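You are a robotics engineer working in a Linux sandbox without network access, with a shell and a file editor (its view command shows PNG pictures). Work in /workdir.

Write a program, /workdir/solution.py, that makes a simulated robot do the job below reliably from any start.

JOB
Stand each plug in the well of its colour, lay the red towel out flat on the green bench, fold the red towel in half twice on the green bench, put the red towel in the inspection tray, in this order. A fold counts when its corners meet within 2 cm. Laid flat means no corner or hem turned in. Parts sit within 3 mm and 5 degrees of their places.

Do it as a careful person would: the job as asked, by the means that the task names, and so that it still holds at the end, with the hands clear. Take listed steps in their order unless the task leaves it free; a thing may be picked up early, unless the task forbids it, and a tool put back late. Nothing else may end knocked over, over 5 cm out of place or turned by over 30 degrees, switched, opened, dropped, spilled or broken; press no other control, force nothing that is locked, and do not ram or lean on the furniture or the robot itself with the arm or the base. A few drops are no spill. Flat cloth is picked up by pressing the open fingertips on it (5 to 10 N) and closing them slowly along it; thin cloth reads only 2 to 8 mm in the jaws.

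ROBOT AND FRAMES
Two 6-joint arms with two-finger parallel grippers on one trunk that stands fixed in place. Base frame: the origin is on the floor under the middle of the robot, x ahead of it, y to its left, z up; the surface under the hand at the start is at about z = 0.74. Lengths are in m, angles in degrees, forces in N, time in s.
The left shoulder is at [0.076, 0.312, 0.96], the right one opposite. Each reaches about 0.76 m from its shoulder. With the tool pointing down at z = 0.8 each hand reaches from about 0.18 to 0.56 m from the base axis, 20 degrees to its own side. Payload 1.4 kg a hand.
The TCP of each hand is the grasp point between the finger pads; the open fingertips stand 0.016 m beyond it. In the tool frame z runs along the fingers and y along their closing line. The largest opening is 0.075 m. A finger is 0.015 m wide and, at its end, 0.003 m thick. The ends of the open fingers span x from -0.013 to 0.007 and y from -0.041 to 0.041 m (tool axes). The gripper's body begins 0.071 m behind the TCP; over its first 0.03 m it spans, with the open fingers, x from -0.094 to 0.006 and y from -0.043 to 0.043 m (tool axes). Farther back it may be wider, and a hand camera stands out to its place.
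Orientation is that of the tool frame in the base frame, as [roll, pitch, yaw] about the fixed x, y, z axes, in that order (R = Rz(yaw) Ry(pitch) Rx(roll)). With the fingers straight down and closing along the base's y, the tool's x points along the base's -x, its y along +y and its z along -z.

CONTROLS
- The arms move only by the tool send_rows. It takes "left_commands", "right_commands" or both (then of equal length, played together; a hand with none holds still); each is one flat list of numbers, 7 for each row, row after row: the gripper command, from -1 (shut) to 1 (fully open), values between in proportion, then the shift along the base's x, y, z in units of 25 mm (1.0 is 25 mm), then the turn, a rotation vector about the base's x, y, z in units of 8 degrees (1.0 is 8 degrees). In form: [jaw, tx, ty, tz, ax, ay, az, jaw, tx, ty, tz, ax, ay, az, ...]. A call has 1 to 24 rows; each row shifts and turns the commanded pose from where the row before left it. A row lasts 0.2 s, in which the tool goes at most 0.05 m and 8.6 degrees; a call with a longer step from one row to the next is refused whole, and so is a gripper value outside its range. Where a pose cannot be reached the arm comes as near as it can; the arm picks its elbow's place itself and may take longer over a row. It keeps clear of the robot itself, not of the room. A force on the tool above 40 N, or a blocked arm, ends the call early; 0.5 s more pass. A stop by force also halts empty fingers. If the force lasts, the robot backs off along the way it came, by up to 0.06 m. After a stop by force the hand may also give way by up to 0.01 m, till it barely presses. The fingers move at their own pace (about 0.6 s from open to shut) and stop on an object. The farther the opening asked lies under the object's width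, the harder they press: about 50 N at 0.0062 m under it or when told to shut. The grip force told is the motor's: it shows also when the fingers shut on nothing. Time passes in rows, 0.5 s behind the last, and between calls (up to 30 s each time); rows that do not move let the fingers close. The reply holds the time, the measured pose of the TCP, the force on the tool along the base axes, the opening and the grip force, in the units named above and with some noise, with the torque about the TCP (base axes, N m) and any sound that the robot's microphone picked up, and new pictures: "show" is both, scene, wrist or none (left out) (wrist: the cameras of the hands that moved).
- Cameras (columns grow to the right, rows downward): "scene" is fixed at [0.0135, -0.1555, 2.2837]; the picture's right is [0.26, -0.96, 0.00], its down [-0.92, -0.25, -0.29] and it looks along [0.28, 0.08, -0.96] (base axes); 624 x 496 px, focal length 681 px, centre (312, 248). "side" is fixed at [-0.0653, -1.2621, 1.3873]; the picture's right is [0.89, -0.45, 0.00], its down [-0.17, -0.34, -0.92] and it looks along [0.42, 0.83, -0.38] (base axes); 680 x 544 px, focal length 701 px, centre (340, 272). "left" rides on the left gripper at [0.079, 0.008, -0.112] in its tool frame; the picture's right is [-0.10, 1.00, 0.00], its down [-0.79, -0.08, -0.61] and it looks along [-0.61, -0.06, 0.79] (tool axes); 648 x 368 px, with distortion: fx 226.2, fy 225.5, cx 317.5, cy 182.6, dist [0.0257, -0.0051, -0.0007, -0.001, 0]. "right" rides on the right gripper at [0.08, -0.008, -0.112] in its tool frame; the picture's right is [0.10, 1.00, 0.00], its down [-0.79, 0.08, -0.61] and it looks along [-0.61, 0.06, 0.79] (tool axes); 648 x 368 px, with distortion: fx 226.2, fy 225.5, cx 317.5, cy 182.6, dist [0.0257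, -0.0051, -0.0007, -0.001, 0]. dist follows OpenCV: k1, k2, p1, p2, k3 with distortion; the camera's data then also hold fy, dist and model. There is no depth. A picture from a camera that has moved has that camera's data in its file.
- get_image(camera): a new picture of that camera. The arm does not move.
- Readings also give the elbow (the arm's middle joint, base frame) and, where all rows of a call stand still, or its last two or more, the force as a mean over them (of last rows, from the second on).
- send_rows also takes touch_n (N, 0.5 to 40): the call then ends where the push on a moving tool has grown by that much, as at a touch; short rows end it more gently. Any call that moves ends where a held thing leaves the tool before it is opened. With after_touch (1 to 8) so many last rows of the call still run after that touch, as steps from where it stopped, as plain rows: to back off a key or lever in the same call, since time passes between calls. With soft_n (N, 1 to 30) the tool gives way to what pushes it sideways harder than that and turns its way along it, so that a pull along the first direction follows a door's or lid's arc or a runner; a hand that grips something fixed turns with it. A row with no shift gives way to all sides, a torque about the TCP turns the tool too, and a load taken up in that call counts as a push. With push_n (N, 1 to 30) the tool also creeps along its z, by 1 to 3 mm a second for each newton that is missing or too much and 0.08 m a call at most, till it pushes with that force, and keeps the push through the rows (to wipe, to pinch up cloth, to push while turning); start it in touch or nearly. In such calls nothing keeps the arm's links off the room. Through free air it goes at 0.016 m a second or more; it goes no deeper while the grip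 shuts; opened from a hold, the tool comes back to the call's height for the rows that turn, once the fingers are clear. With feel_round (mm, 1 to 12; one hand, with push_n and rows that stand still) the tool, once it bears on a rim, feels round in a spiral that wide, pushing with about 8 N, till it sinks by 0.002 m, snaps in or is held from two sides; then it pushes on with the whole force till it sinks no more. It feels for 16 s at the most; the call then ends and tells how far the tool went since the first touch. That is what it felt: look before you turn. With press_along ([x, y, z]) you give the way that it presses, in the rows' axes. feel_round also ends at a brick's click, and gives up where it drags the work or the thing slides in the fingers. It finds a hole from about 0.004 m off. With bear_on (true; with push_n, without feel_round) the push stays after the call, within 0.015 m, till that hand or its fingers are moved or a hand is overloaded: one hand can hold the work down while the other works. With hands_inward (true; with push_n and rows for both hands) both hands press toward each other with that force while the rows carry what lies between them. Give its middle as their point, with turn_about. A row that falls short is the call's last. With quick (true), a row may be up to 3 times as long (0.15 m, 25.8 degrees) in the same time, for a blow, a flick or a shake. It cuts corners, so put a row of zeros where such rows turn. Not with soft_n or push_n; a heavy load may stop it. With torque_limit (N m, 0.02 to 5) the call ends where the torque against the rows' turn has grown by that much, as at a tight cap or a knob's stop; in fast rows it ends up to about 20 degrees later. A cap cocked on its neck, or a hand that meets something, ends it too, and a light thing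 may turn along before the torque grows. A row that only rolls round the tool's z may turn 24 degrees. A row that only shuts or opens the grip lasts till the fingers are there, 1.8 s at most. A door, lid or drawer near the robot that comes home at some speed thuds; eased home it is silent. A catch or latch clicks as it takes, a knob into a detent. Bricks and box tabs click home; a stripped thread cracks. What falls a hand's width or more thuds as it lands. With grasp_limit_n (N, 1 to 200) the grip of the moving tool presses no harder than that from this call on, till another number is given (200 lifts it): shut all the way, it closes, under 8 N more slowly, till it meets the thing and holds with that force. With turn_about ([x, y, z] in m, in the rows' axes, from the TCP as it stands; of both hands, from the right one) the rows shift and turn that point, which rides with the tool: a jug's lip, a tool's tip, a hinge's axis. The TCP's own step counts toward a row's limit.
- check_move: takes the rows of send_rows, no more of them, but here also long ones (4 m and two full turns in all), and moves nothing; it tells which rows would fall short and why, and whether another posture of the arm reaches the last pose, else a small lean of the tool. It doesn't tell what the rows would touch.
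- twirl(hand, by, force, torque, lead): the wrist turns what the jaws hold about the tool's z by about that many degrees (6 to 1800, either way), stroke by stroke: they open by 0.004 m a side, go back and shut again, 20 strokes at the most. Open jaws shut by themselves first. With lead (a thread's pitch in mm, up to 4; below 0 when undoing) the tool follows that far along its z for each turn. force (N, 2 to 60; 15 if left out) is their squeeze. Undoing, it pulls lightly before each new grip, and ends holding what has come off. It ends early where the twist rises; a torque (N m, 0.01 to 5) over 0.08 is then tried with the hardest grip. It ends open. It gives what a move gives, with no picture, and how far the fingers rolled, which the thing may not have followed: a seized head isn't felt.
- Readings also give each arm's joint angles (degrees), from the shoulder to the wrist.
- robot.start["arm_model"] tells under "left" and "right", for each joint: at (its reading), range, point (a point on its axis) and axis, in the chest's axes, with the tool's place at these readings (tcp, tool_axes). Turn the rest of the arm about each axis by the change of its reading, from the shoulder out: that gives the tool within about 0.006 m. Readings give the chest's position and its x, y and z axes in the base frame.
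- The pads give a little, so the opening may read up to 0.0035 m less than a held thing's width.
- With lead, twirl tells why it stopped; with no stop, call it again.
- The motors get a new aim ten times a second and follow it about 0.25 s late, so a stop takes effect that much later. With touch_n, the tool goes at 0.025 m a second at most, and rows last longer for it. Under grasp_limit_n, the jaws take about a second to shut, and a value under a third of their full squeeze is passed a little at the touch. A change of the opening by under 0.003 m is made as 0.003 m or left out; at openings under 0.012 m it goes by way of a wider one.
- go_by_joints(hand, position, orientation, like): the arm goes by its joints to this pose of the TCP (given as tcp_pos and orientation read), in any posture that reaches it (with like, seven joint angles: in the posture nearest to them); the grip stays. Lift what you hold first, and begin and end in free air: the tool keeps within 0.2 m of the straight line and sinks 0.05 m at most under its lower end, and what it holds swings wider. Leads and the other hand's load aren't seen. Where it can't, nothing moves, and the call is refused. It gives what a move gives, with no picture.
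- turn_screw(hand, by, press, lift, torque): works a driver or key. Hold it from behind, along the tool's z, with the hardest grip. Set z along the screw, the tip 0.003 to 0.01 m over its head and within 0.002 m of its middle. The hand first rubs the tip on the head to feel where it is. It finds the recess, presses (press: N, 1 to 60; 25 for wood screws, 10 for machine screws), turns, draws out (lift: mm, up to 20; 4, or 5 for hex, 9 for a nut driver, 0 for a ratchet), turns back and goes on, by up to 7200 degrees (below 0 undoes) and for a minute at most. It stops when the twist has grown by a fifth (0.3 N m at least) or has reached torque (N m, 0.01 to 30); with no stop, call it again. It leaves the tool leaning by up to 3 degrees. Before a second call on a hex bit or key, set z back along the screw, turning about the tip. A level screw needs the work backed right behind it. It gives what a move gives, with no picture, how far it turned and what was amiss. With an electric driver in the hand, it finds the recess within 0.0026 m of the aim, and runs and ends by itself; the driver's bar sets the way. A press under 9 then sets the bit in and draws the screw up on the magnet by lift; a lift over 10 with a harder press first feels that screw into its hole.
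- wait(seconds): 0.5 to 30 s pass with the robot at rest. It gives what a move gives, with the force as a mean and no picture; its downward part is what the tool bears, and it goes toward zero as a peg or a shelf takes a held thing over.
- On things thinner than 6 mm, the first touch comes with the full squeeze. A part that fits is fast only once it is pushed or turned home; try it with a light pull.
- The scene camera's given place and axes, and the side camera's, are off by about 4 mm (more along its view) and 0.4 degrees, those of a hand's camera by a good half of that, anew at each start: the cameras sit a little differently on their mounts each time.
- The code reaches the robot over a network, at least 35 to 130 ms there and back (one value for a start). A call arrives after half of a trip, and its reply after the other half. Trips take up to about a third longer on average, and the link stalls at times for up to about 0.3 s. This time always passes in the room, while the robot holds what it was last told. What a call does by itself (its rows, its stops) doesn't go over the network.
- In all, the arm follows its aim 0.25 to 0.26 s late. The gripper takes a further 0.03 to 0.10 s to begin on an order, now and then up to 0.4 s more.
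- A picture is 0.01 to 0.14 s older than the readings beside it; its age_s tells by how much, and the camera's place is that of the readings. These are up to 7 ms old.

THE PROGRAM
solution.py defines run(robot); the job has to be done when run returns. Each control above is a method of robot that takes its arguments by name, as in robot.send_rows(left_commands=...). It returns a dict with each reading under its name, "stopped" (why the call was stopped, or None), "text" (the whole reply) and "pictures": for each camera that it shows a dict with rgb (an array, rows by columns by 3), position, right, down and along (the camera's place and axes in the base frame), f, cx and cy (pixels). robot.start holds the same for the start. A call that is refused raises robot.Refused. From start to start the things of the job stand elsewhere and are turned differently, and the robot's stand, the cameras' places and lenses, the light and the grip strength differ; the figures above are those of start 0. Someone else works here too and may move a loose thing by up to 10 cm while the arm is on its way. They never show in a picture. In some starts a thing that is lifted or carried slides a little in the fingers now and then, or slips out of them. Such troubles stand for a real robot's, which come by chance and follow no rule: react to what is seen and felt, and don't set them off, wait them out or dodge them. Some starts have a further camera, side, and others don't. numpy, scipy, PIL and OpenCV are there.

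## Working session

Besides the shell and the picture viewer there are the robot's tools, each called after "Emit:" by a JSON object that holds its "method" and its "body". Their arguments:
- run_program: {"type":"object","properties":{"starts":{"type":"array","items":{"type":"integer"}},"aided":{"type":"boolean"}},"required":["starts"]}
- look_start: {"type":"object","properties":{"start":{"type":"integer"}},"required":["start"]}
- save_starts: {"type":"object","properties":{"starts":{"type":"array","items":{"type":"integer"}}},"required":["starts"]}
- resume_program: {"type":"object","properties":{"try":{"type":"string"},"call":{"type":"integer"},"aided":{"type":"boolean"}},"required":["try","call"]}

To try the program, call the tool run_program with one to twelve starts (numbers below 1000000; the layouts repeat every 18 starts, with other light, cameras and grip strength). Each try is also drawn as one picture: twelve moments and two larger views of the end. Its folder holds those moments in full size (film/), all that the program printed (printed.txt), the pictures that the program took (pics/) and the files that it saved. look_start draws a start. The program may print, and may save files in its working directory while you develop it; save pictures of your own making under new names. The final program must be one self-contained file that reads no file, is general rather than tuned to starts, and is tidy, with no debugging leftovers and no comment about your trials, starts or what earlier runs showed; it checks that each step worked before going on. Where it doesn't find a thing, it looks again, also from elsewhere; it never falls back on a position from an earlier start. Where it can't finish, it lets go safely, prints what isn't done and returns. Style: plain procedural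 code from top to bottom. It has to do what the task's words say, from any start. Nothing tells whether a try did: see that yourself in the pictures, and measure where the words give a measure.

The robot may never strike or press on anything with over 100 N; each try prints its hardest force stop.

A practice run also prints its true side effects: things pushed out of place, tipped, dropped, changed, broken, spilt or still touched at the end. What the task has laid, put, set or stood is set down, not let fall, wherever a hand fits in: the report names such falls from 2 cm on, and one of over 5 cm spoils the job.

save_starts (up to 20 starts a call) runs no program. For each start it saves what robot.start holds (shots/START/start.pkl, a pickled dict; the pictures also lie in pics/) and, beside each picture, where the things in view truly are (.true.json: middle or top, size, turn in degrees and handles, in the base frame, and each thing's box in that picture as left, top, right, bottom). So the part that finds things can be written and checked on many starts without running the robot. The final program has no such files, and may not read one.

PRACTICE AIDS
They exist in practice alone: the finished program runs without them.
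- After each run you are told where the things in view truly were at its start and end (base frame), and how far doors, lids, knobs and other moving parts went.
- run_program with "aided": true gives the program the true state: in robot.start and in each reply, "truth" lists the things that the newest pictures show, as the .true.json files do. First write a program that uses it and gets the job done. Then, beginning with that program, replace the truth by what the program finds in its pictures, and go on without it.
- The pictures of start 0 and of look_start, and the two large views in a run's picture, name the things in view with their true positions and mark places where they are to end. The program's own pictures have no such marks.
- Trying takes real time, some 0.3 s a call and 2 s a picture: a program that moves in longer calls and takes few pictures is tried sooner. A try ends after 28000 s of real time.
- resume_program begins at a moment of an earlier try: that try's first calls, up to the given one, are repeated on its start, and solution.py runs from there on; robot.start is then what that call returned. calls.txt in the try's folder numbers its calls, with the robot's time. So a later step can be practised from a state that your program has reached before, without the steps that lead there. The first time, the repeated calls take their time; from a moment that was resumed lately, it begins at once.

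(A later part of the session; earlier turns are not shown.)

View /workdir/dev/a.png

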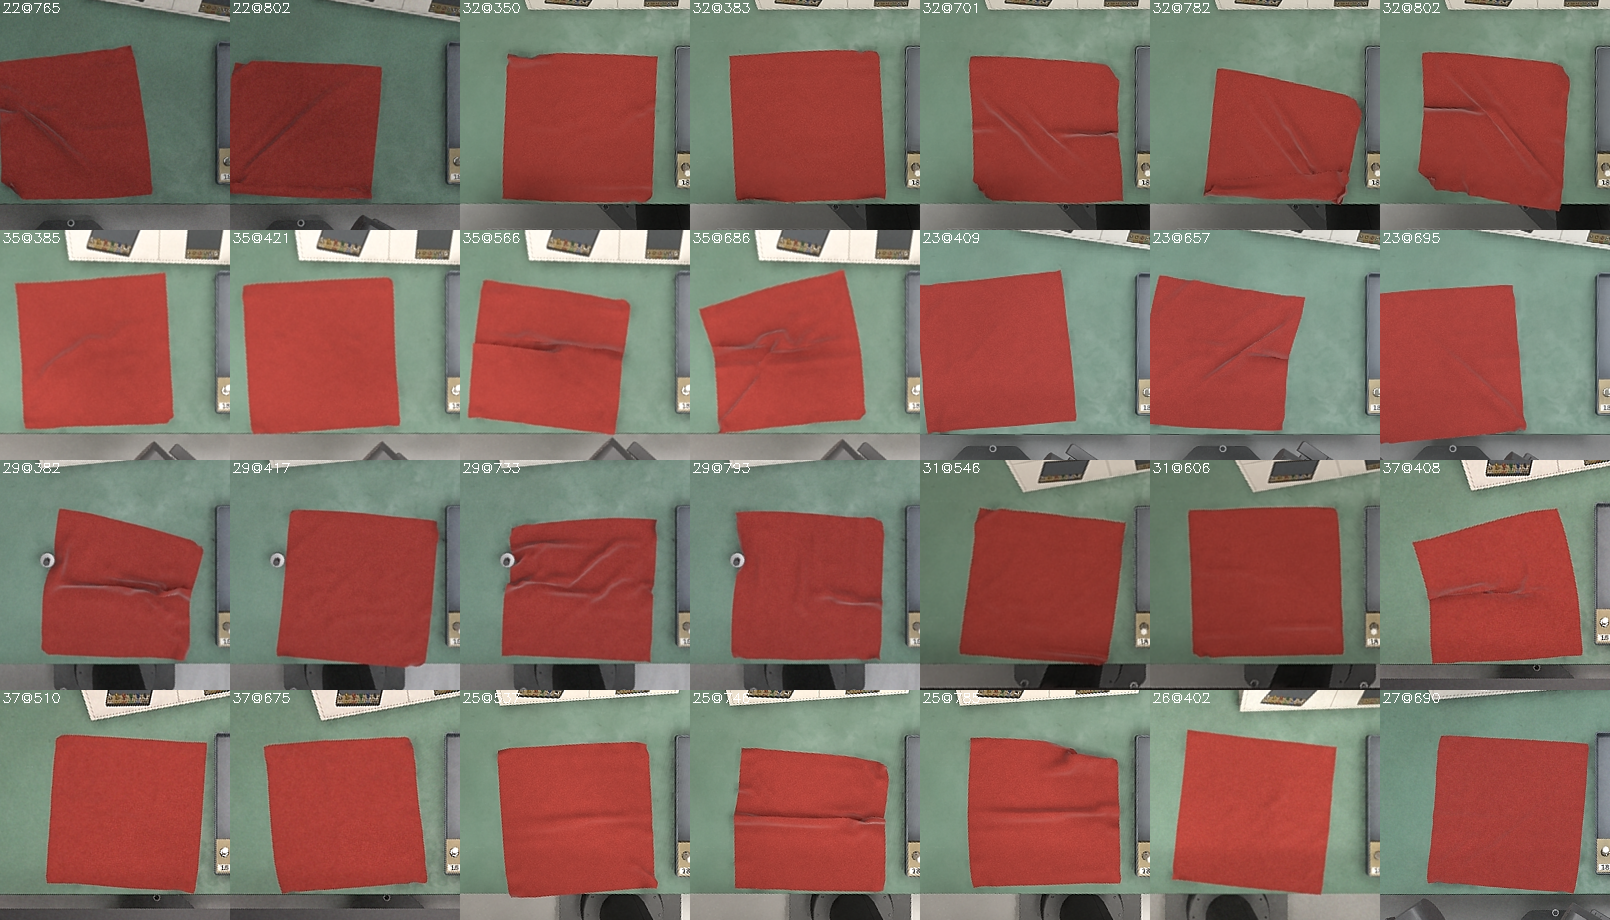

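```bash
cd /workdir; for s in 23 26; do grep -vE "view |wrong|CHECK" runs/064_start$s/notes.txt | awk -F']' -v a=$([ $s == 23 ] && echo 408 || echo 401) -v b=$([ $s == 23 ] && echo 505 || echo 585) '{n=substr($1,2)+0; if (n>a && n<b) print}' | sed 's/np.float64//g; s/array//g; s/  */ /g' | cut -c1-175; echo; done
```

```text
[409] TOWEL look [-0.35 0.32 0.008 -0.319 -0.026 0.001 0.035 0.01 0.007 0. 0.358 0.001] open 0.98 top 0.008 gaps [347. 494. 352. 356. 499. 350.]
[410] SHAPE 0 0.985 [343.226 348.46 353.09 353.221] 7.0406
[411] TOWEL look [-0.35 0.32 0.008 -0.319 -0.026 0.001 0.035 0.01 0.007 0. 0.358 0.001] open 0.98 top 0.008 gaps [347. 494. 352. 356. 499. 350.]
[412] SHAPE 0 0.985 [343.188 348.432 353.217 353.222] 7.0982
[412] FOLD 0 ((0.7523605125083495), [(([-0.171, 0.325, 0. ]), -85, 0), (([-0.143, 0.004, 0. ]), 95, 0)])
[428] pinched left [-0.17 0.328 0.017] F [0.1, -0.9, 8.3] w 0.0017 56.8 [-0.17 0.329 0.001]
[428] pinched right [-0.14 0.002 0.016] F [1.3, 2.0, 9.9] w 0.002 8.3 [-0.14 0.001 -0. ]
[429] TOWEL pleat [-0.331 0.327 0.005 -0.304 -0.025 0.001 0.023 0.007 0.007 -0.01 0.358 0.001] open 0.92 top 0.014 gaps [353. 477. 323. 329. 483. 353.]
[431] STOP stopped in row 4 (left hand): the held thing left the tool; the commanded pose is now the measured one
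[432] carried left [-0.059 0.336 0.212] F [-1.1, 0.2, -1.1] w 0.0017 56.8 [-0.048 0.336 0.201] -45.3819
[432] carried right [-0.059 0.018 0.211] F [0.5, 0.3, -2.1] w 0.002 8.2 [-0.048 0.018 0.2 ] -45.8043
[433] TOWEL carried [-0.04 0.355 0.034 -0.057 0.005 0.042 -0.023 0.002 0.042 -0.038 0.35 0.042] open 0.13 top 0.208 gaps [351. 353. 10. 34. 346. 348.]
[435] carried left [-0.295 0.337 0.027] F [-0.7, 0.3, -0.7] w 0.0017 57.0 [-0.285 0.337 0.014] -38.9514
[435] carried right [-0.294 0.016 0.03 ] F [0.4, 0.2, -2.3] w 0.002 7.7 [-0.285 0.016 0.017] -34.6717
[436] TOWEL carried [-0.125 0.354 0.001 -0.137 0.001 0.003 -0.125 0. 0.008 -0.123 0.353 0.002] open 0.5 top 0.026 gaps [353. 354. 2. 13. 352. 353.]
[444] TOWEL look [-0.124 0.355 0.001 -0.137 0.002 0.003 -0.125 0.001 0.008 -0.122 0.353 0.002] open 0.5 top 0.019 gaps [353. 354. 3. 13. 351. 352.]
[445] SHAPE 1 0.49 [168.818 178.429 354.438 355.163] 18.6679
[460] slide 2.3038 {'left': (0.0019783363020924455), 'right': (0.0008622836058003319)}
[462] slid left [-0.053 0.183 0.03 ] F [-2.4, 1.3, 4.6] w 0.07 0.1 
[462] slid right [-0.282 0.177 0.018] F [-1.2, -2.6, 2.9] w 0.0696 0.0 
[471] TOWEL look [ 0.02 0.104 0.001 -0.334 0.092 0.002 -0.334 0.081 0.008 0.018 0.101 0.002] open 0.5 top 0.016 gaps [354. 355. 4. 13. 352. 353.]
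[472] SHAPE 1 0.494 [173.143 174.648 354.744 356.016] 16.2891
[472] FOLD 1 ((7.197601971142799), [(([-0.168, 0.251, 0. ]), -86, 30), (([-0.158, 0.107, 0. ]), 94, 30)])
[488] STOP stopped in row 8 (left hand): the held thing left the tool; the commanded pose is now the measured one
[489] STOP stopped in row 2 (left hand): the held thing left the tool; the commanded pose is now the measured one
[489] pinched left [-0.163 0.244 0.02 ] F [0.1, 0.6, 1.8] w 0.0043 7.1 stopped in row 2 [-0.162 0.235 0.006]
[489] pinched right [-0.154 0.111 0.019] F [-0.2, -0.4, 1.6] w 0.004 2.0 stopped in row 2 [-0.155 0.12 0.006]
[490] TOWEL pleat [ 0.008 0.108 0.001 -0.31 0.097 0.003 -0.311 0.089 0.008 0.006 0.107 0.002] open 0.43 top 0.029 gaps [318. 320. 2. 9. 316. 318.]
[492] carried left [-0.059 0.239 0.198] F [-0.4, 0.1, 0.5] w 0.0043 6.7 [-0.049 0.231 0.189] -38.1528
[492] carried right [-0.06 0.112 0.2 ] F [0.2, 1.5, -0.1] w 0.0036 0.6 [-0.05 0.12 0.19] -38.2533
[493] TOWEL carried [-0.073 0.167 0.001 -0.104 0.225 0.002 -0.061 0.108 0.025 -0.045 0.101 0.027] open 0.11 top 0.2 gaps [ 66. 65. 76. 127. 140. 18.]
[495] carried left [-0.289 0.237 0.029] F [1.6, -0.6, -1.3] w 0.0043 6.7 [-0.281 0.229 0.018] -30.031
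[495] carried right [-0.291 0.111 0.023] F [1.6, 1.1, -0.4] w 0.0036 0.4 [-0.283 0.119 0.011] -29.3652
[496] TOWEL carried [-0.093 0.18 0.001 -0.172 0.233 0.001 -0.123 0.112 0.001 -0.12 0.095 0.001] open 0.29 top 0.031 gaps [ 95. 74. 89. 131. 147. 17.]
[504] TOWEL look [-0.094 0.18 0.001 -0.172 0.233 0.001 -0.123 0.112 0.001 -0.12 0.095 0.001] open 0.3 top 0.03 gaps [ 94. 74. 89. 131. 147. 17.]

[402] TOWEL look [-0.314 0.29 0.008 -0.352 -0.062 0.001 -0.002 -0.099 0.002 0.038 0.253 0.001] open 0.99 top 0.011 gaps [354. 499. 354. 352. 501. 354.]
[403] SHAPE 0 0.989 [347.918 348.572 350.398 353.657] 7.314
[404] TOWEL look [-0.314 0.29 0.008 -0.352 -0.062 0.001 -0.002 -0.099 0.002 0.038 0.253 0.001] open 0.99 top 0.011 gaps [354. 499. 354. 352. 501. 354.]
[405] SHAPE 0 0.989 [348.044 348.511 350.484 353.747] 7.4511
[405] FOLD 0 ((1.6317809104131333), [(([-0.139, 0.256, 0. ]), -96, 0), (([-0.174, -0.066, 0. ]), 84, 0)])
[421] STOP stopped in row 4 (right hand): the held thing left the tool; the commanded pose is now the measured one
[422] pinched left [-0.139 0.26 0.017] F [-3.6, -0.9, 7.4] w 0.0019 15.8 [-0.139 0.261 0.001]
[422] pinched right [-0.174 -0.07 0.017] F [-2.5, -0.3, 9.9] w 0.0022 5.7 [-0.174 -0.07 0.001]
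[423] TOWEL pleat [-0.295 0.291 0.009 -0.339 -0.062 0.001 -0.015 -0.098 0.002 0.026 0.256 0.001] open 0.92 top 0.015 gaps [356. 479. 323. 326. 484. 356.]
[425] carried left [-0.057 0.245 0.21 ] F [-0.8, 1.2, -1.0] w 0.0016 16.0 [-0.045 0.245 0.198] -45.6039
[425] carried right [-0.057 -0.078 0.21 ] F [-0.3, 0.5, 0.7] w 0.0019 4.9 [-0.045 -0.078 0.198] -45.3389
[426] TOWEL carried [-0.037 0.266 0.037 -0.07 -0.087 0.039 -0.016 -0.096 0.042 -0.03 0.258 0.036] open 0.11 top 0.206 gaps [355. 363. 11. 55. 347. 354.]
[428] carried left [-0.292 0.243 0.023] F [0.6, 0.2, -1.7] w 0.0016 16.1 [-0.282 0.244 0.011] -39.498
[428] carried right [-0.292 -0.079 0.024] F [1.0, -0.9, -1.6] w 0.0019 4.6 [-0.282 -0.079 0.011] -38.8866
[429] TOWEL carried [-0.123 0.264 0.002 -0.141 -0.078 0.001 -0.122 -0.099 0.006 -0.12 0.258 0.002] open 0.5 top 0.02 gaps [342. 363. 7. 29. 337. 357.]
[437] TOWEL look [-0.122 0.264 0.002 -0.141 -0.078 0.001 -0.122 -0.099 0.006 -0.12 0.258 0.002] open 0.5 top 0.017 gaps [343. 363. 6. 29. 337. 357.]
[438] SHAPE 1 0.493 [171.555 175.15 355.025 360.017] 16.0033
[450] slide 2.3824 {'left': (0.0015199273095816285), 'right': (0.001880758580949951)}
[452] slid left [-0.049 0.087 0.03 ] F [-5.5, 3.3, 5.2] w 0.0702 0.0 
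[452] slid right [-0.284 0.082 0.018] F [-1.2, -2.2, 4.6] w 0.0699 0.2 
[461] TOWEL look [ 0.024 0.001 0.001 -0.32 0.011 0.001 -0.34 -0.009 0.007 0.017 -0.001 0.002] open 0.5 top 0.017 gaps [344. 364. 7. 29. 337. 357.]
[462] SHAPE 1 0.492 [169.965 174.247 359.575 359.846] 17.4928
[462] FOLD 1 ((6.86671389507038), [(([-0.164, 0.153, 0. ]), -88, 30), (([-0.157, 0.012, 0. ]), 92, 22)])
[478] pinched left [-0.159 0.15 0.017] F [-0.8, 0.4, 10.3] w 0.0038 1.5 [-0.159 0.142 0.004]
[478] pinched right [-0.154 0.016 0.018] F [-1.9, -0.1, 8.9] w 0.0108 39.7 [-0.155 0.022 0.004]
[479] TOWEL pleat [ 0.009 0. 0.001 -0.294 0.007 0.001 -0.315 -0.01 0.006 -0.003 -0.005 0.001] open 0.45 top 0.029 gaps [303. 324. 13. 27. 291. 312.]
[480] pinched left [-0.155 0.148 0.018] F [-0.8, 2.1, 9.7] w 0.0535 0.1 [-0.154 0.14 0.004]
[480] pinched right [-0.148 0.018 0.019] F [-0.8, -1.6, 9.5] w 0.0535 0.0 [-0.148 0.024 0.005]
[489] STOP stopped in row 8 (left hand): the held thing left the tool; the commanded pose is now the measured one
[490] pinched left [-0.162 0.145 0.017] F [-2.7, 1.6, 11.1] w 0.0038 6.4 [-0.161 0.137 0.004]
[490] pinched right [-0.158 0.016 0.019] F [-0.3, -1.2, 10.0] w 0.0111 32.6 [-0.158 0.022 0.004]
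[491] TOWEL pleat [ 0.008 0.009 0.001 -0.297 0.003 0.001 -0.315 -0.015 0.008 -0.006 0.001 0.001] open 0.43 top 0.03 gaps [305. 324. 16. 26. 291. 309.]
[492] pinched left [-0.155 0.142 0.018] F [0.4, 3.5, 11.2] w 0.0537 0.1 [-0.154 0.133 0.005]
[492] pinched right [-0.151 0.019 0.019] F [-0.5, -2.9, 10.7] w 0.054 0.0 [-0.151 0.025 0.005]
[500] STOP stopped in row 9 (right hand): the held thing left the tool; the commanded pose is now the measured one
[501] pinched left [-0.155 0.146 0.017] F [-2.8, 1.8, 9.2] w 0.0041 7.5 [-0.155 0.138 0.004]
[501] pinched right [-0.148 0.014 0.019] F [-1.5, -0.7, 7.0] w 0.0035 52.7 [-0.148 0.021 0.004]
[502] TOWEL pleat [ 0.014 0.012 0.001 -0.292 0.002 0.001 -0.291 -0.024 0.007 0.001 0.005 0.001] open 0.43 top 0.031 gaps [306. 307. 15. 27. 293. 293.]
[503] pinched left [-0.149 0.143 0.018] F [-0.2, 1.6, 9.2] w 0.0537 0.0 [-0.148 0.134 0.005]
[503] pinched right [-0.14 0.018 0.02 ] F [1.7, -0.6, 10.2] w 0.0543 0.1 [-0.14 0.025 0.005]
[512] STOP stopped in row 8 (left hand): the held thing left the tool; the commanded pose is now the measured one
[513] pinched left [-0.168 0.147 0.017] F [-2.9, 3.0, 9.4] w 0.0038 1.0 [-0.167 0.138 0.004]
[513] pinched right [-0.159 0.016 0.019] F [-1.5, -2.4, 8.0] w 0.0035 53.1 [-0.159 0.022 0.004]
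[514] TOWEL pleat [-0.001 -0.003 0.001 -0.298 0.005 0.001 -0.304 -0.017 0.009 -0.015 -0.01 0.001] open 0.43 top 0.03 gaps [297. 303. 16. 24. 283. 289.]
[515] pinched left [-0.16 0.143 0.018] F [-0.2, 1.4, 8.1] w 0.0535 0.1 [-0.159 0.134 0.005]
[515] pinched right [-0.151 0.02 0.02 ] F [1.7, -1.3, 7.6] w 0.0543 0.1 [-0.151 0.027 0.005]
[524] STOP stopped in row 8 (left hand): the held thing left the tool; the commanded pose is now the measured one
[525] pinched left [-0.155 0.146 0.017] F [-1.3, 2.5, 10.0] w 0.0038 1.7 [-0.154 0.137 0.004]
[525] pinched right [-0.151 0.016 0.019] F [-3.5, -1.3, 8.5] w 0.0041 17.3 [-0.152 0.022 0.004]
[526] TOWEL pleat [-0.002 -0.003 0.001 -0.294 0.004 0.001 -0.293 -0.02 0.008 -0.015 -0.01 0.001] open 0.42 top 0.031 gaps [292. 292. 15. 25. 279. 278.]
[528] carried left [-0.057 0.144 0.194] F [-0.4, 1.0, 1.2] w 0.0038 1.2 [-0.047 0.136 0.184] -38.7012
[528] carried right [-0.056 0.02 0.197] F [0.0, 0.3, 0.6] w 0.0041 16.6 [-0.046 0.026 0.187] -41.5365
[529] TOWEL carried [-0.013 0.003 0.025 -0.016 0.013 0.031 -0.049 -0.023 0.039 -0.009 -0.023 0.066] open 0.08 top 0.203 gaps [12. 47. 49. 49. 51. 48.]
[531] carried left [-0.29 0.14 0.024] F [0.8, -0.5, -1.8] w 0.0038 1.0 [-0.281 0.133 0.013] -34.2274
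[531] carried right [-0.291 0.017 0.023] F [-0.8, -0.4, -0.6] w 0.0041 16.9 [-0.282 0.023 0.012] -35.6145
[532] TOWEL carried [-0.116 0.004 0.009 -0.132 0.012 0.009 -0.139 -0.017 0.001 -0.153 -0.023 0.002] open 0.25 top 0.034 gaps [18. 32. 46. 31. 41. 15.]
[540] TOWEL look [-0.115 0.005 0.009 -0.131 0.013 0.009 -0.138 -0.016 0.001 -0.151 -0.023 0.003] open 0.26 top 0.023 gaps [18. 32. 46. 31. 42. 15.]
[541] SHAPE 2 0.255 [168.162 180.168 181.026 190.108] 20.7925
[549] slide 0.5236 {'right': (0.0031022752215489474)}
[551] slid right [-0.099 -0.009 0.019] F [1.9, 3.1, 7.0] w 0.0699 0.1 
[556] TOWEL look [-0.037 0.092 0.01 -0.044 0.077 0.01 -0.015 0.071 0.001 -0.008 0.058 0.002] open 0.27 top 0.027 gaps [17. 32. 45. 31. 41. 15.]
[557] SHAPE 2 0.26 [172.893 181.494 182.117 189.935] 21.7139
[567] pinched right [-0.107 -0.085 0.018] F [-2.9, -2.7, 8.7] w 0.0043 0.1 [-0.107 -0.085 0.002]
[568] TOWEL pleat [-0.038 0.091 0.01 -0.044 0.075 0.009 -0.015 0.07 0.001 -0.009 0.053 0.002] open 0.26 top 0.034 gaps [17. 32. 48. 30. 42. 18.]
[570] carried right [-0.1 -0.269 0.079] F [-2.9, 0.2, 0.2] w 0.0043 0.2 [-0.1 -0.269 0.063] -0.9493
[571] TOWEL carried [-0.038 0.086 0.009 -0.044 0.07 0.009 -0.015 0.064 0.001 -0.01 0.041 0.001] open 0.27 top 0.033 gaps [17. 33. 54. 31. 45. 24.]
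[572] carried right [-0.107 -0.37 0.036] F [0.1, 0.5, 0.1] w 0.0043 0.0 [-0.106 -0.371 0.02 ] 1.077
[573] TOWEL carried [-0.038 0.086 0.009 -0.044 0.07 0.009 -0.015 0.064 0.001 -0.01 0.041 0.001] open 0.27 top 0.033 gaps [17. 33. 54. 31. 45. 24.]
[579] TOWEL look [-0.038 0.086 0.009 -0.044 0.07 0.009 -0.015 0.064 0.001 -0.01 0.041 0.001] open 0.27 top 0.033 gaps [17. 33. 54. 31. 45. 24.]
[580] IN TRAY False [ -1.498 271.407 0. ]
[580] SHAPE 2 0.26 [171.936 176.977 177.695 201.991] 22.422
[582] plug white 0.66 [-0.115 1.409 -0. ] (([-0.254, -0.188, 0.036]), 0) 0.0 [ 0. -0.195 0. ]
[582] plug yellow 0.88 [-0.68 -0.02 -0. ] (([-0.254, -0.227, 0.036]), 0) 0.0 [-0.625 -0.625 0. ]
[582] plug orange 0.92 [-0.191 0.784 -0. ] (([-0.254, -0.268, 0.036]), 0) 0.0 [-0.195 -0.82 0. ]
[582] plug green 0.82 [-1.741 0.55 -0. ] (([-0.254, -0.308, 0.036]), 0) 0.0 [-1.805 -1.055 0. ]
[582] plug blue 0.98 [-1.251 1.409 -0. ] (([-0.254, -0.348, 0.036]), 0) 0.0 [-1.375 -0.195 0. ]
[582] plug black 0.81 [-2.567 2.355 -0. ] (([-0.254, -0.388, 0.036]), 0) 0.0 [-2.75 0.75 0. ]
```

```bash
cd /workdir; grep -l grasp_limit dev/*.py runs/*/solution.py 2>/dev/null | tr '\n' ' '; grep -h grasp_limit runs/*/solution.py | sort | uniq -c | cut -c1-220 | head; python3 dev/tw.py 064_start26 side,scene 6 260 -22 | tail -1
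```

```text
dev/t12_body.py dev/t13_body.py dev/t14_body.py runs/015_start0/solution.py runs/016_start0/solution.py runs/017_start0/solution.py runs/018_start0/solution.py runs/019_start0/solution.py runs/020_start14/solution.py runs/021_start14/solution.py runs/022_start1/solution.py runs/022_start11/solution.py runs/022_start12/solution.py runs/022_start17/solution.py runs/022_start2/solution.py runs/022_start4/solution.py runs/022_start5/solution.py runs/022_start6/solution.py runs/022_start7/solution.py runs/022_start8/solution.py runs/023_start14/solution.py runs/024_start14/solution.py runs/025_start6/solution.py runs/026_start14/solution.py runs/027_start6/solution.py runs/028_start5/solution.py runs/029_start6/solution.py runs/030_start5/solution.py runs/031_start5/solution.py runs/032_start5/solution.py runs/033_start5/solution.py runs/034_start5/solution.py runs/035_start5/solution.py runs/036_start5/solution.py runs/037_start5/solution.py runs/038_start5/solution.py runs/039_start5/solution.py runs/040_start5/solution.py runs/041_start5/solution.py runs/042_start5/solution.py runs/043_start5/solution.py runs/044_start5/solution.py runs/045_start5/solution.py runs/046_start5/solution.py runs/047_start5/solution.py runs/048_start5/solution.py runs/049_start5/solution.py runs/050_start5/solution.py runs/051_start5/solution.py runs/052_start5/solution.py      23     set_jaws(job, hand, 0.0, grasp_limit_n=40)
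     24     set_jaws(job, list(poses), 0.0, grasp_limit_n=40)
      1     set_jaws(job,HANDS,0.0,grasp_limit_n=40); [state(job,h,'shut') for h in HANDS]
     10     set_jaws(job,HANDS,0.0,grasp_limit_n=g('grip',40)); [state(job,h,'shut') for h in HANDS]
      1     set_jaws(job,HANDS,0.0,grasp_limit_n=g('grip',40)); [state(job,h,'shut',tip(job,h)) for h in HANDS]
22
```

View /workdir/dev/a.png

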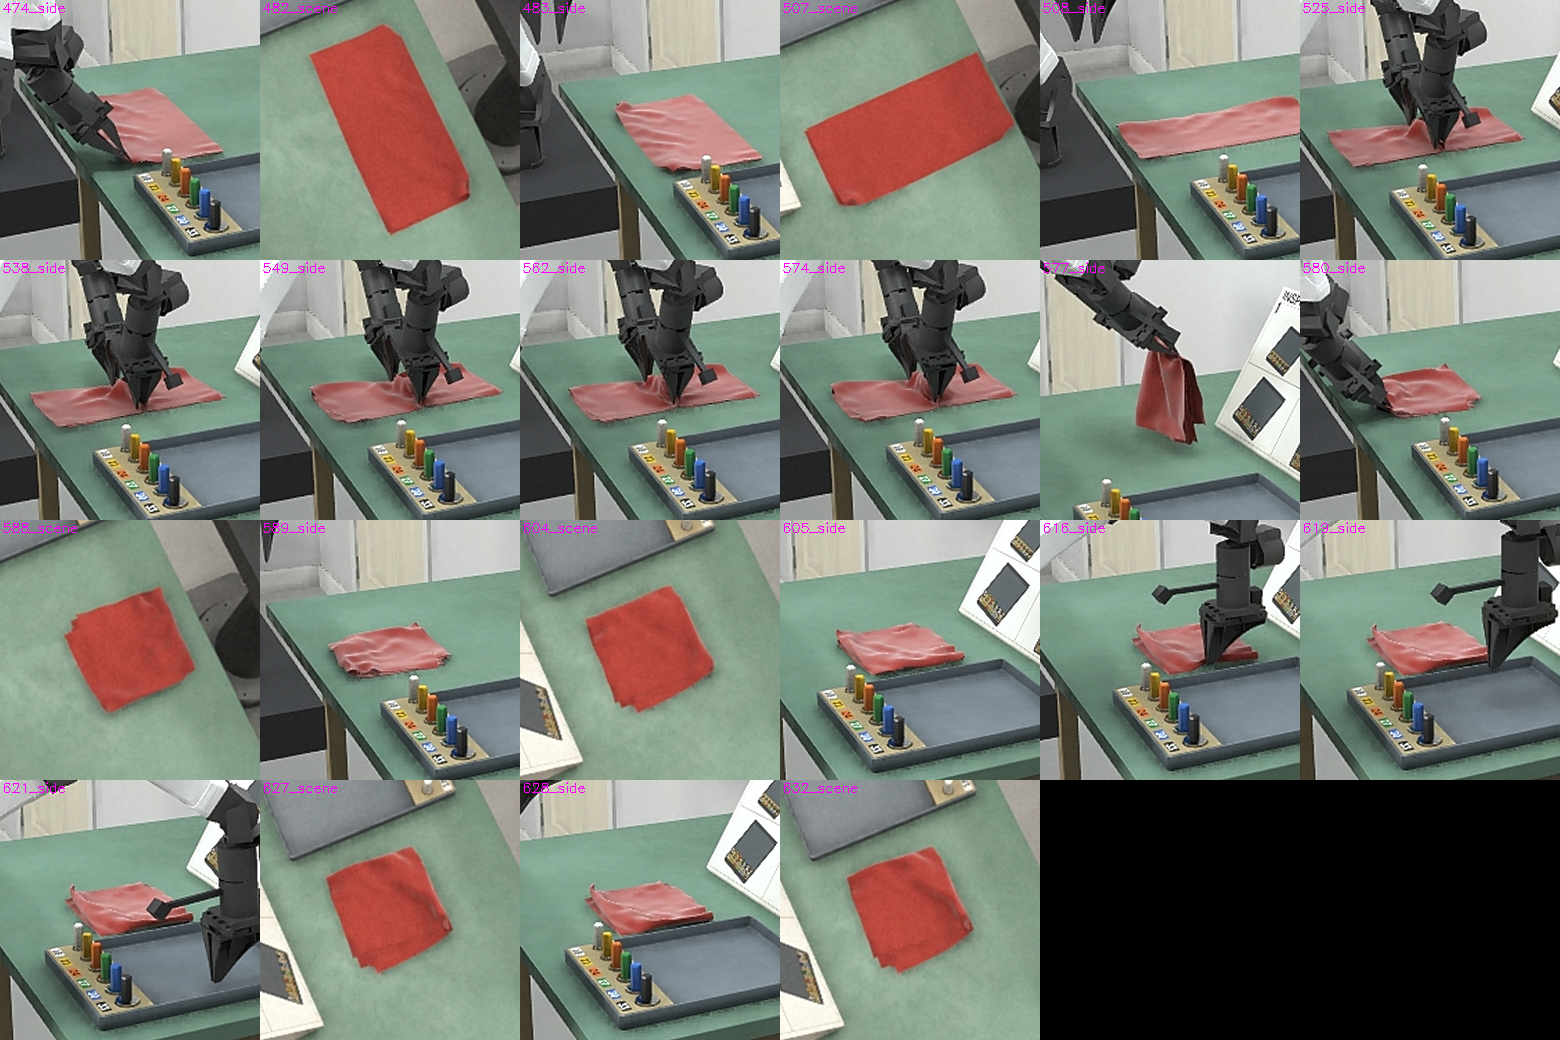

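```bash
cd /workdir; for r in $(ls runs | awk -F_ '$1>=36 && $1<=63'); do echo -n "$r: "; grep -E "TOWEL" runs/$r/notes.txt 2>/dev/null | tail -1 | sed 's/.*open/open/' | tr -s ' ' | tr '\n' ' '; grep -E "pinched" runs/$r/notes.txt 2>/dev/null | sed 's/.* w //' | awk '{printf "%.1f@%d ", $1*1000, $2}' | cut -c1-90; echo; done; tail -n 30 dev/resume.txt | cut -c1-150
```

```text
036_start5: open 0.27 top 0.026 sides [0.027 0.07 0.057 0.002] 2.4@35 2.2@35 4.6@36 

037_start5: open 0.33 top 0.025 sides [0.352 0.008 0.357 0.007] 3.1@34 3.4@35 

038_start5: open 0.5 top 0.015 gaps [ 9. 354. 351. 355. 352. 8.] 
039_start5: open 0.31 top 0.042 gaps [137. 78. 10. 90. 143. 88.] 3.2@38 10.5@32 2.2@34 

040_start5: open 0.38 top 0.078 gaps [ 9. 282. 273. 283. 274. 11.] 
041_start5: open 0.3 top 0.041 gaps [142. 205. 21. 131. 157. 208.] 
042_start5: open 0.46 top 0.016 gaps [ 9. 347. 339. 347. 339. 11.] 
043_start5: open 0.35 top 0.039 gaps [173. 225. 34. 146. 151. 191.] 
044_start5: open 0.26 top 0.03 gaps [17. 34. 15. 22. 14. 21.] 
045_start5: open 0.25 top 0.031 gaps [26. 14. 7. 12. 20. 8.] 
046_start5: open 0.27 top 0.031 gaps [26. 22. 21. 26. 31. 7.] 
047_start5: open 0.26 top 0.029 gaps [21. 11. 17. 13. 35. 23.] 
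048_start5: 
049_start5: open 0.5 top 0.015 gaps [ 9. 352. 349. 352. 350. 7.] 
050_start5: open 0.27 top 0.035 gaps [ 8. 32. 34. 29. 31. 28.] 
051_start5: open 0.29 top 0.029 gaps [243. 86. 99. 195. 199. 18.] 
052_start5: open 0.25 top 0.029 gaps [22. 13. 13. 9. 12. 6.] 
053_start5: open 0.27 top 0.04 gaps [99. 69. 28. 93. 99. 88.] 4.9@12 8.8@34 5.3@0 

054_start5: open 0.3 top 0.045 gaps [105. 80. 33. 56. 114. 95.] 14.5@2 16.3@2 15.1@2 

055_start5: 
056_start5: open 0.5 top 0.015 gaps [ 9. 354. 351. 355. 352. 8.] 
057_start5: open 0.13 top 0.194 gaps [ 39. 89. 93. 106. 113. 9.] 8.8@34 10.4@33 62.2@0 61.7@0 4.6@2 4.8@3 

058_start5: open 0.28 top 0.03 gaps [51. 32. 24. 37. 43. 10.] 4.3@2 8.8@32 62.1@0 61.7@0 3.9@3 3.7@36 3.6@5 

059_start5: open 0.25 top 0.072 gaps [10. 35. 21. 30. 18. 23.] 2.0@34 2.0@34 

060_start5: open 0.24 top 0.035 gaps [10. 31. 28. 30. 31. 15.] 2.0@34 2.0@35 

061_start5: open 0.25 top 0.041 gaps [28. 47. 23. 40. 14. 52.] 1.5@35 2.6@35 

062_start5: open 0.27 top 0.038 gaps [ 7. 199. 16. 195. 19. 212.] 2.2@35 1.9@34 

063_start5: open 0.26 top 0.025 gaps [18. 15. 10. 4. 10. 9.] 5.1@5 4.4@9 

022_start5 s1 comb,4,0.11,0.05
035_start5 comb0 roll=30 f1 comb f2
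036_start5 f1 twist open2=0.06 g2
036_start5 f1 1 force
038_start5 f2 2 force
039_start5 f2 kind=pleat
039_start5 f2 kind=pleat
039_start5 f2 kind=edge op=40 inl=28 inr=32 sh=8 wipe=0
039_start5 f2 kind=edge op=40 inl=28 inr=32 sh=8 wipe=0 out=25 extra=6
039_start5 f2 kind=pleat sh=9 inl=16 inr=24
039_start5 f2 kind=pleat sh=9 inl=16 inr=24 op=60 push=10 lay=low
039_start5 f2 kind=pleat sh=9 inl=16 inr=24 op=42 push=8 lay=low go=220 wipe=15
039_start5 f2 kind=pleat sh=9 inl=16 inr=24 op=60 push=10 lay=brush
039_start5 f2 short=30
039_start5 f2 short=30 slide=18 rev=1 inl=10 inr=16
039_start5 f2 slide=34 rev=1
039_start5 f2 ang=0
039_start5 f2 kind=pleat sh=9 inl=16 inr=24 op=60 push=8 lay=low ws=36,18,10,5 wrist=1
039_start5 f2 2 force
039_start5 f2 2 force
039_start5 f2 49,5.7,4.5,8 72,5.7,4.5,8 49,9,4.5,8 72,9,4.5,8 49,2.5,4.5,8 72,2.5,4.5,8 49,0,4.5,8 72,0,4.5,8
039_start5 f2 2 force
039_start5 f2 2 force
039_start5 f2 2 force
039_start5 f2 
039_start5 f2 
039_start5 f2 2 force DEV.last=3
039_start5 f2 2 force DEV.last=3
039_start5 f2 
039_start5 f2 2 force DEV.last=3
```

```bash
cd /workdir; for r in 063 058 052 047 046 045 044; do echo "== $r"; grep -E "TOWEL|carried|pinched" runs/${r}_start5/notes.txt | head -12 | sed 's/np.float64//g; s/array//g; s/  */ /g; s/ F \[[^]]*\]//' | cut -c1-150; done
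```

```text
== 063
[422] TOWEL look [ 0.004 0.093 0.006 0.005 0.101 0.001 -0.35 0.109 0.001 -0.347 0.102 0.001] open 0.5 top 0.015 gaps [ 9. 354. 351. 355. 352. 8.]
[435] pinched left [-0.164 0.252 0.021] w 0.0051 5.1 stopped in row 2 [-0.165 0.246 0.006]
[435] pinched right [-0.166 0.119 0.019] w 0.0044 9.7 stopped in row 2 [-0.166 0.131 0.008]
[436] TOWEL pleat [-0.017 0.089 0.006 -0.012 0.099 0.001 -0.321 0.103 0.001 -0.316 0.097 0.001] open 0.44 top 0.029 gaps [ 12. 304. 299. 309. 304. 8.]
[440] carried left [-0.053 0.252 0.198] w 0.0041 7.6 [-0.041 0.246 0.19 ] -48.9062
[440] carried right [-0.051 0.125 0.197] w 0.0041 7.3 [-0.042 0.137 0.19 ] -34.424
[441] TOWEL carried [-0.012 0.108 0.037 -0.027 0.122 0.027 -0.033 0.12 0.023 -0.035 0.114 0.029] open 0.07 top 0.2 gaps [23. 28. 25. 7. 11. 9.]
[443] carried left [-0.288 0.253 0.025] w 0.0041 8.1 [-0.279 0.247 0.013] -36.4785
[443] carried right [-0.283 0.13 0.025] w 0.0043 8.3 [-0.276 0.139 0.014] -26.1612
[444] TOWEL carried [-0.119 0.109 0.005 -0.113 0.125 0.005 -0.113 0.121 0.004 -0.12 0.118 0.003] open 0.25 top 0.038 gaps [17. 13. 9. 4. 10. 8.]
[452] TOWEL look [-0.117 0.109 0.007 -0.111 0.126 0.006 -0.11 0.122 0.005 -0.118 0.119 0.004] open 0.26 top 0.025 gaps [18. 15. 10. 4. 10. 9.]
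== 058
[422] TOWEL look [ 0.004 0.093 0.006 0.005 0.101 0.001 -0.35 0.109 0.001 -0.347 0.102 0.001] open 0.5 top 0.015 gaps [ 9. 354. 351. 355. 352. 8.]
[437] pinched left [-0.156 0.251 0.021] w 0.0043 2.5 stopped in row 2 [-0.156 0.244 0.006]
[437] pinched right [-0.162 0.119 0.019] w 0.0088 32.1 stopped in row 2 [-0.161 0.13 0.007]
[438] TOWEL pleat [-0.02 0.093 0.007 -0.013 0.104 0.001 -0.321 0.11 0.001 -0.317 0.104 0.001] open 0.42 top 0.027 gaps [ 14. 302. 297. 308. 304. 7.]
[439] pinched left [-0.15 0.248 0.02 ] w 0.0621 0.1 [-0.15 0.241 0.005]
[439] pinched right [-0.158 0.123 0.017] w 0.0617 0.0 [-0.158 0.134 0.005]
[447] pinched left [-0.162 0.25 0.019] w 0.0039 3.7 [-0.162 0.244 0.004]
[447] pinched right [-0.164 0.122 0.017] w 0.0037 36.6 [-0.164 0.133 0.005]
[448] TOWEL pleat [-0.038 0.097 0.007 -0.022 0.115 0.001 -0.313 0.105 0.001 -0.309 0.1 0.001] open 0.4 top 0.032 gaps [ 25. 275. 271. 291. 287. 6.]
[450] carried left [-0.052 0.252 0.193] w 0.0037 3.1 [-0.042 0.246 0.182] -40.7265
[450] carried right [-0.054 0.124 0.188] w 0.0036 35.4 [-0.045 0.133 0.179] -34.1929
[451] TOWEL carried [-0.026 0.119 0.042 -0.04 0.137 0.029 -0.046 0.105 0.027 -0.051 0.102 0.033] open 0.08 top 0.196 gaps [26. 29. 32. 33. 37. 8.]
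== 052
[436] TOWEL pressed [ 0.004 0.093 0.006 0.005 0.101 0.001 -0.35 0.109 0.001 -0.346 0.103 0.001] open 0.49 top 0.015 gaps [ 9. 354. 350. 355. 351. 7.]
[438] TOWEL w36 [-0.008 0.091 0.006 -0.007 0.099 0.001 -0.335 0.106 0.001 -0.331 0.1 0.001] open 0.46 top 0.022 gaps [ 9. 327. 323. 328. 324. 7.]
[440] TOWEL w18 [-0.017 0.089 0.006 -0.016 0.097 0.001 -0.324 0.105 0.001 -0.32 0.099 0.001] open 0.42 top 0.028 gaps [ 9. 307. 303. 308. 304. 7.]
[442] TOWEL w10 [-0.018 0.088 0.006 -0.015 0.097 0.001 -0.322 0.105 0.001 -0.317 0.1 0.001] open 0.42 top 0.028 gaps [ 11. 305. 299. 307. 302. 7.]
[446] TOWEL w5 [-0.018 0.089 0.006 -0.016 0.098 0.001 -0.321 0.103 0.001 -0.316 0.098 0.001] open 0.42 top 0.031 gaps [ 10. 303. 298. 305. 300. 7.]
[449] TOWEL shut [-0.018 0.089 0.006 -0.016 0.098 0.001 -0.321 0.103 0.001 -0.316 0.098 0.001] open 0.42 top 0.029 gaps [ 10. 303. 298. 305. 300. 7.]
[454] TOWEL hang [-0.298 0.092 0.021 -0.308 0.107 0.013 -0.319 0.107 0.025 -0.323 0.112 0.034] open 0.08 top 0.194 gaps [20. 26. 35. 16. 26. 11.]
[457] TOWEL laid [-0.201 0.088 0.001 -0.215 0.105 0.001 -0.211 0.097 0.002 -0.207 0.099 0.005] open 0.23 top 0.034 gaps [22. 13. 13. 9. 11. 5.]
[460] TOWEL end [-0.185 0.088 0.001 -0.199 0.105 0.001 -0.195 0.097 0.002 -0.19 0.099 0.005] open 0.25 top 0.029 gaps [22. 13. 13. 9. 12. 6.]
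== 047
[437] TOWEL shut [-0.014 0.093 0.006 -0.013 0.101 0.001 -0.319 0.104 0.001 -0.292 0.096 0.001] open 0.41 top 0.031 gaps [ 9. 305. 278. 306. 279. 28.]
[440] TOWEL hang [-0.288 0.097 0.032 -0.317 0.101 0.026 -0.322 0.105 0.039 -0.322 0.102 0.06 ] open 0.08 top 0.211 gaps [30. 36. 44. 14. 34. 21.]
[443] TOWEL laid [-0.208 0.089 0.001 -0.225 0.102 0.001 -0.213 0.098 0.003 -0.19 0.092 0.003] open 0.23 top 0.032 gaps [21. 10. 18. 13. 36. 24.]
[446] TOWEL end [-0.194 0.089 0.001 -0.211 0.102 0.001 -0.199 0.098 0.004 -0.177 0.092 0.003] open 0.26 top 0.029 gaps [21. 11. 17. 13. 35. 23.]
== 046
[438] TOWEL shut [-0.028 0.079 0.005 -0.008 0.097 0.001 -0.326 0.104 0.001 -0.322 0.099 0.001] open 0.44 top 0.029 gaps [ 27. 299. 295. 318. 314. 6.]
[441] TOWEL hang [-0.3 0.082 0.022 -0.314 0.098 0.003 -0.319 0.102 0.03 -0.32 0.098 0.041] open 0.08 top 0.199 gaps [29. 29. 32. 28. 38. 12.]
[444] TOWEL laid [-0.253 0.091 0.001 -0.27 0.111 0.001 -0.245 0.111 0.004 -0.24 0.105 0.003] open 0.25 top 0.03 gaps [26. 22. 19. 25. 31. 8.]
[447] TOWEL end [-0.254 0.091 0.001 -0.271 0.111 0.001 -0.245 0.111 0.004 -0.24 0.106 0.003] open 0.27 top 0.031 gaps [26. 22. 21. 26. 31. 7.]
== 045
[438] TOWEL shut [-0.016 0.093 0.006 -0.015 0.101 0.001 -0.321 0.107 0.001 -0.316 0.102 0.001] open 0.41 top 0.031 gaps [ 9. 305. 300. 306. 301. 7.]
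[441] TOWEL hang [-0.286 0.104 0.014 -0.312 0.108 0.009 -0.32 0.111 0.021 -0.32 0.106 0.034] open 0.08 top 0.189 gaps [27. 35. 39. 15. 26. 14.]
[444] TOWEL laid [-0.207 0.095 0.001 -0.227 0.111 0.001 -0.219 0.103 0.002 -0.212 0.098 0.001] open 0.23 top 0.034 gaps [26. 14. 6. 11. 20. 9.]
[447] TOWEL end [-0.187 0.092 0.001 -0.208 0.108 0.001 -0.199 0.1 0.002 -0.193 0.095 0.001] open 0.25 top 0.031 gaps [26. 14. 7. 12. 20. 8.]
== 044
[439] TOWEL shut [-0.019 0.091 0.006 -0.018 0.099 0.001 -0.324 0.105 0.001 -0.301 0.098 0.001] open 0.42 top 0.025 gaps [ 9. 305. 282. 306. 283. 24.]
[444] TOWEL hang [-0.303 0.097 0.016 -0.317 0.106 0.012 -0.327 0.098 0.023 -0.331 0.094 0.046] open 0.07 top 0.195 gaps [17. 25. 41. 17. 39. 24.]
[447] TOWEL laid [-0.216 0.095 0.001 -0.23 0.103 0.001 -0.249 0.092 0.001 -0.227 0.087 0.005] open 0.22 top 0.035 gaps [16. 33. 14. 22. 17. 23.]
[450] TOWEL end [-0.221 0.098 0.001 -0.235 0.107 0.001 -0.255 0.099 0.001 -0.235 0.094 0.005] open 0.26 top 0.03 gaps [17. 34. 15. 22. 14. 21.]
```

```bash
cd /workdir; DY=0.04 python3 dev/lk.py 260 6 22:404,426 23:384,409 24:367,450 25:351,374 26:379,402 27:369,406 29:321,359 30:433,458 31:505,546 32:327,350 35:361,385 37:389,408; for s in 22:426 23:409 25:374 26:402 27:406 30:458 31:546 32:350 35:385 37:408; do grep "^\[${s#*:}\] TOWEL" runs/064_start${s%:*}/notes.txt | tr -s ' ' | cut -c1-120; done
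```

```text
[426] TOWEL look [-0.34 0.033 0.001 -0.323 0.326 0.011 0.003 0.368 0.001 0.009 0.016 0.001] open 0.9 top 0.027 gaps [294
[409] TOWEL look [-0.35 0.32 0.008 -0.319 -0.026 0.001 0.035 0.01 0.007 0. 0.358 0.001] open 0.98 top 0.008 gaps [347. 4
[374] TOWEL look [-0.332 0.238 0.01 -0.34 -0.11 0.011 -0.039 -0.115 0.007 -0.045 0.23 0.004] open 0.83 top 0.031 gaps [3
[402] TOWEL look [-0.314 0.29 0.008 -0.352 -0.062 0.001 -0.002 -0.099 0.002 0.038 0.253 0.001] open 0.99 top 0.011 gaps 
[406] TOWEL look [-0.326 0.209 0.001 -0.331 -0.14 0.001 0.022 -0.138 0.006 0.02 0.206 0.009] open 0.97 top 0.009 gaps [3
[458] TOWEL look [-0.129 0.254 0.001 -0.326 0.221 0.015 -0.312 -0.126 0.011 0.027 -0.039 0.004] open 0.81 top 0.068 gaps
[546] TOWEL look [-0.015 -0.145 0.003 0.02 0.198 0.001 -0.325 0.245 0.001 -0.346 -0.09 0.01 ] open 0.96 top 0.011 gaps [
[350] TOWEL look [-0.336 0.241 0.001 0.006 0.228 0.001 -0.001 -0.125 0.001 -0.335 -0.103 0.012] open 0.97 top 0.016 gaps
[385] TOWEL look [-0.34 0.281 0.005 -0.317 -0.058 0.009 0.028 -0.049 0.003 0.003 0.306 0.004] open 0.98 top 0.012 gaps [
[408] TOWEL look [ 0.016 -0.078 0.005 -0.063 0.262 0.005 -0.349 0.216 0.001 -0.329 -0.136 0.001] open 0.91 top 0.019 gap
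```

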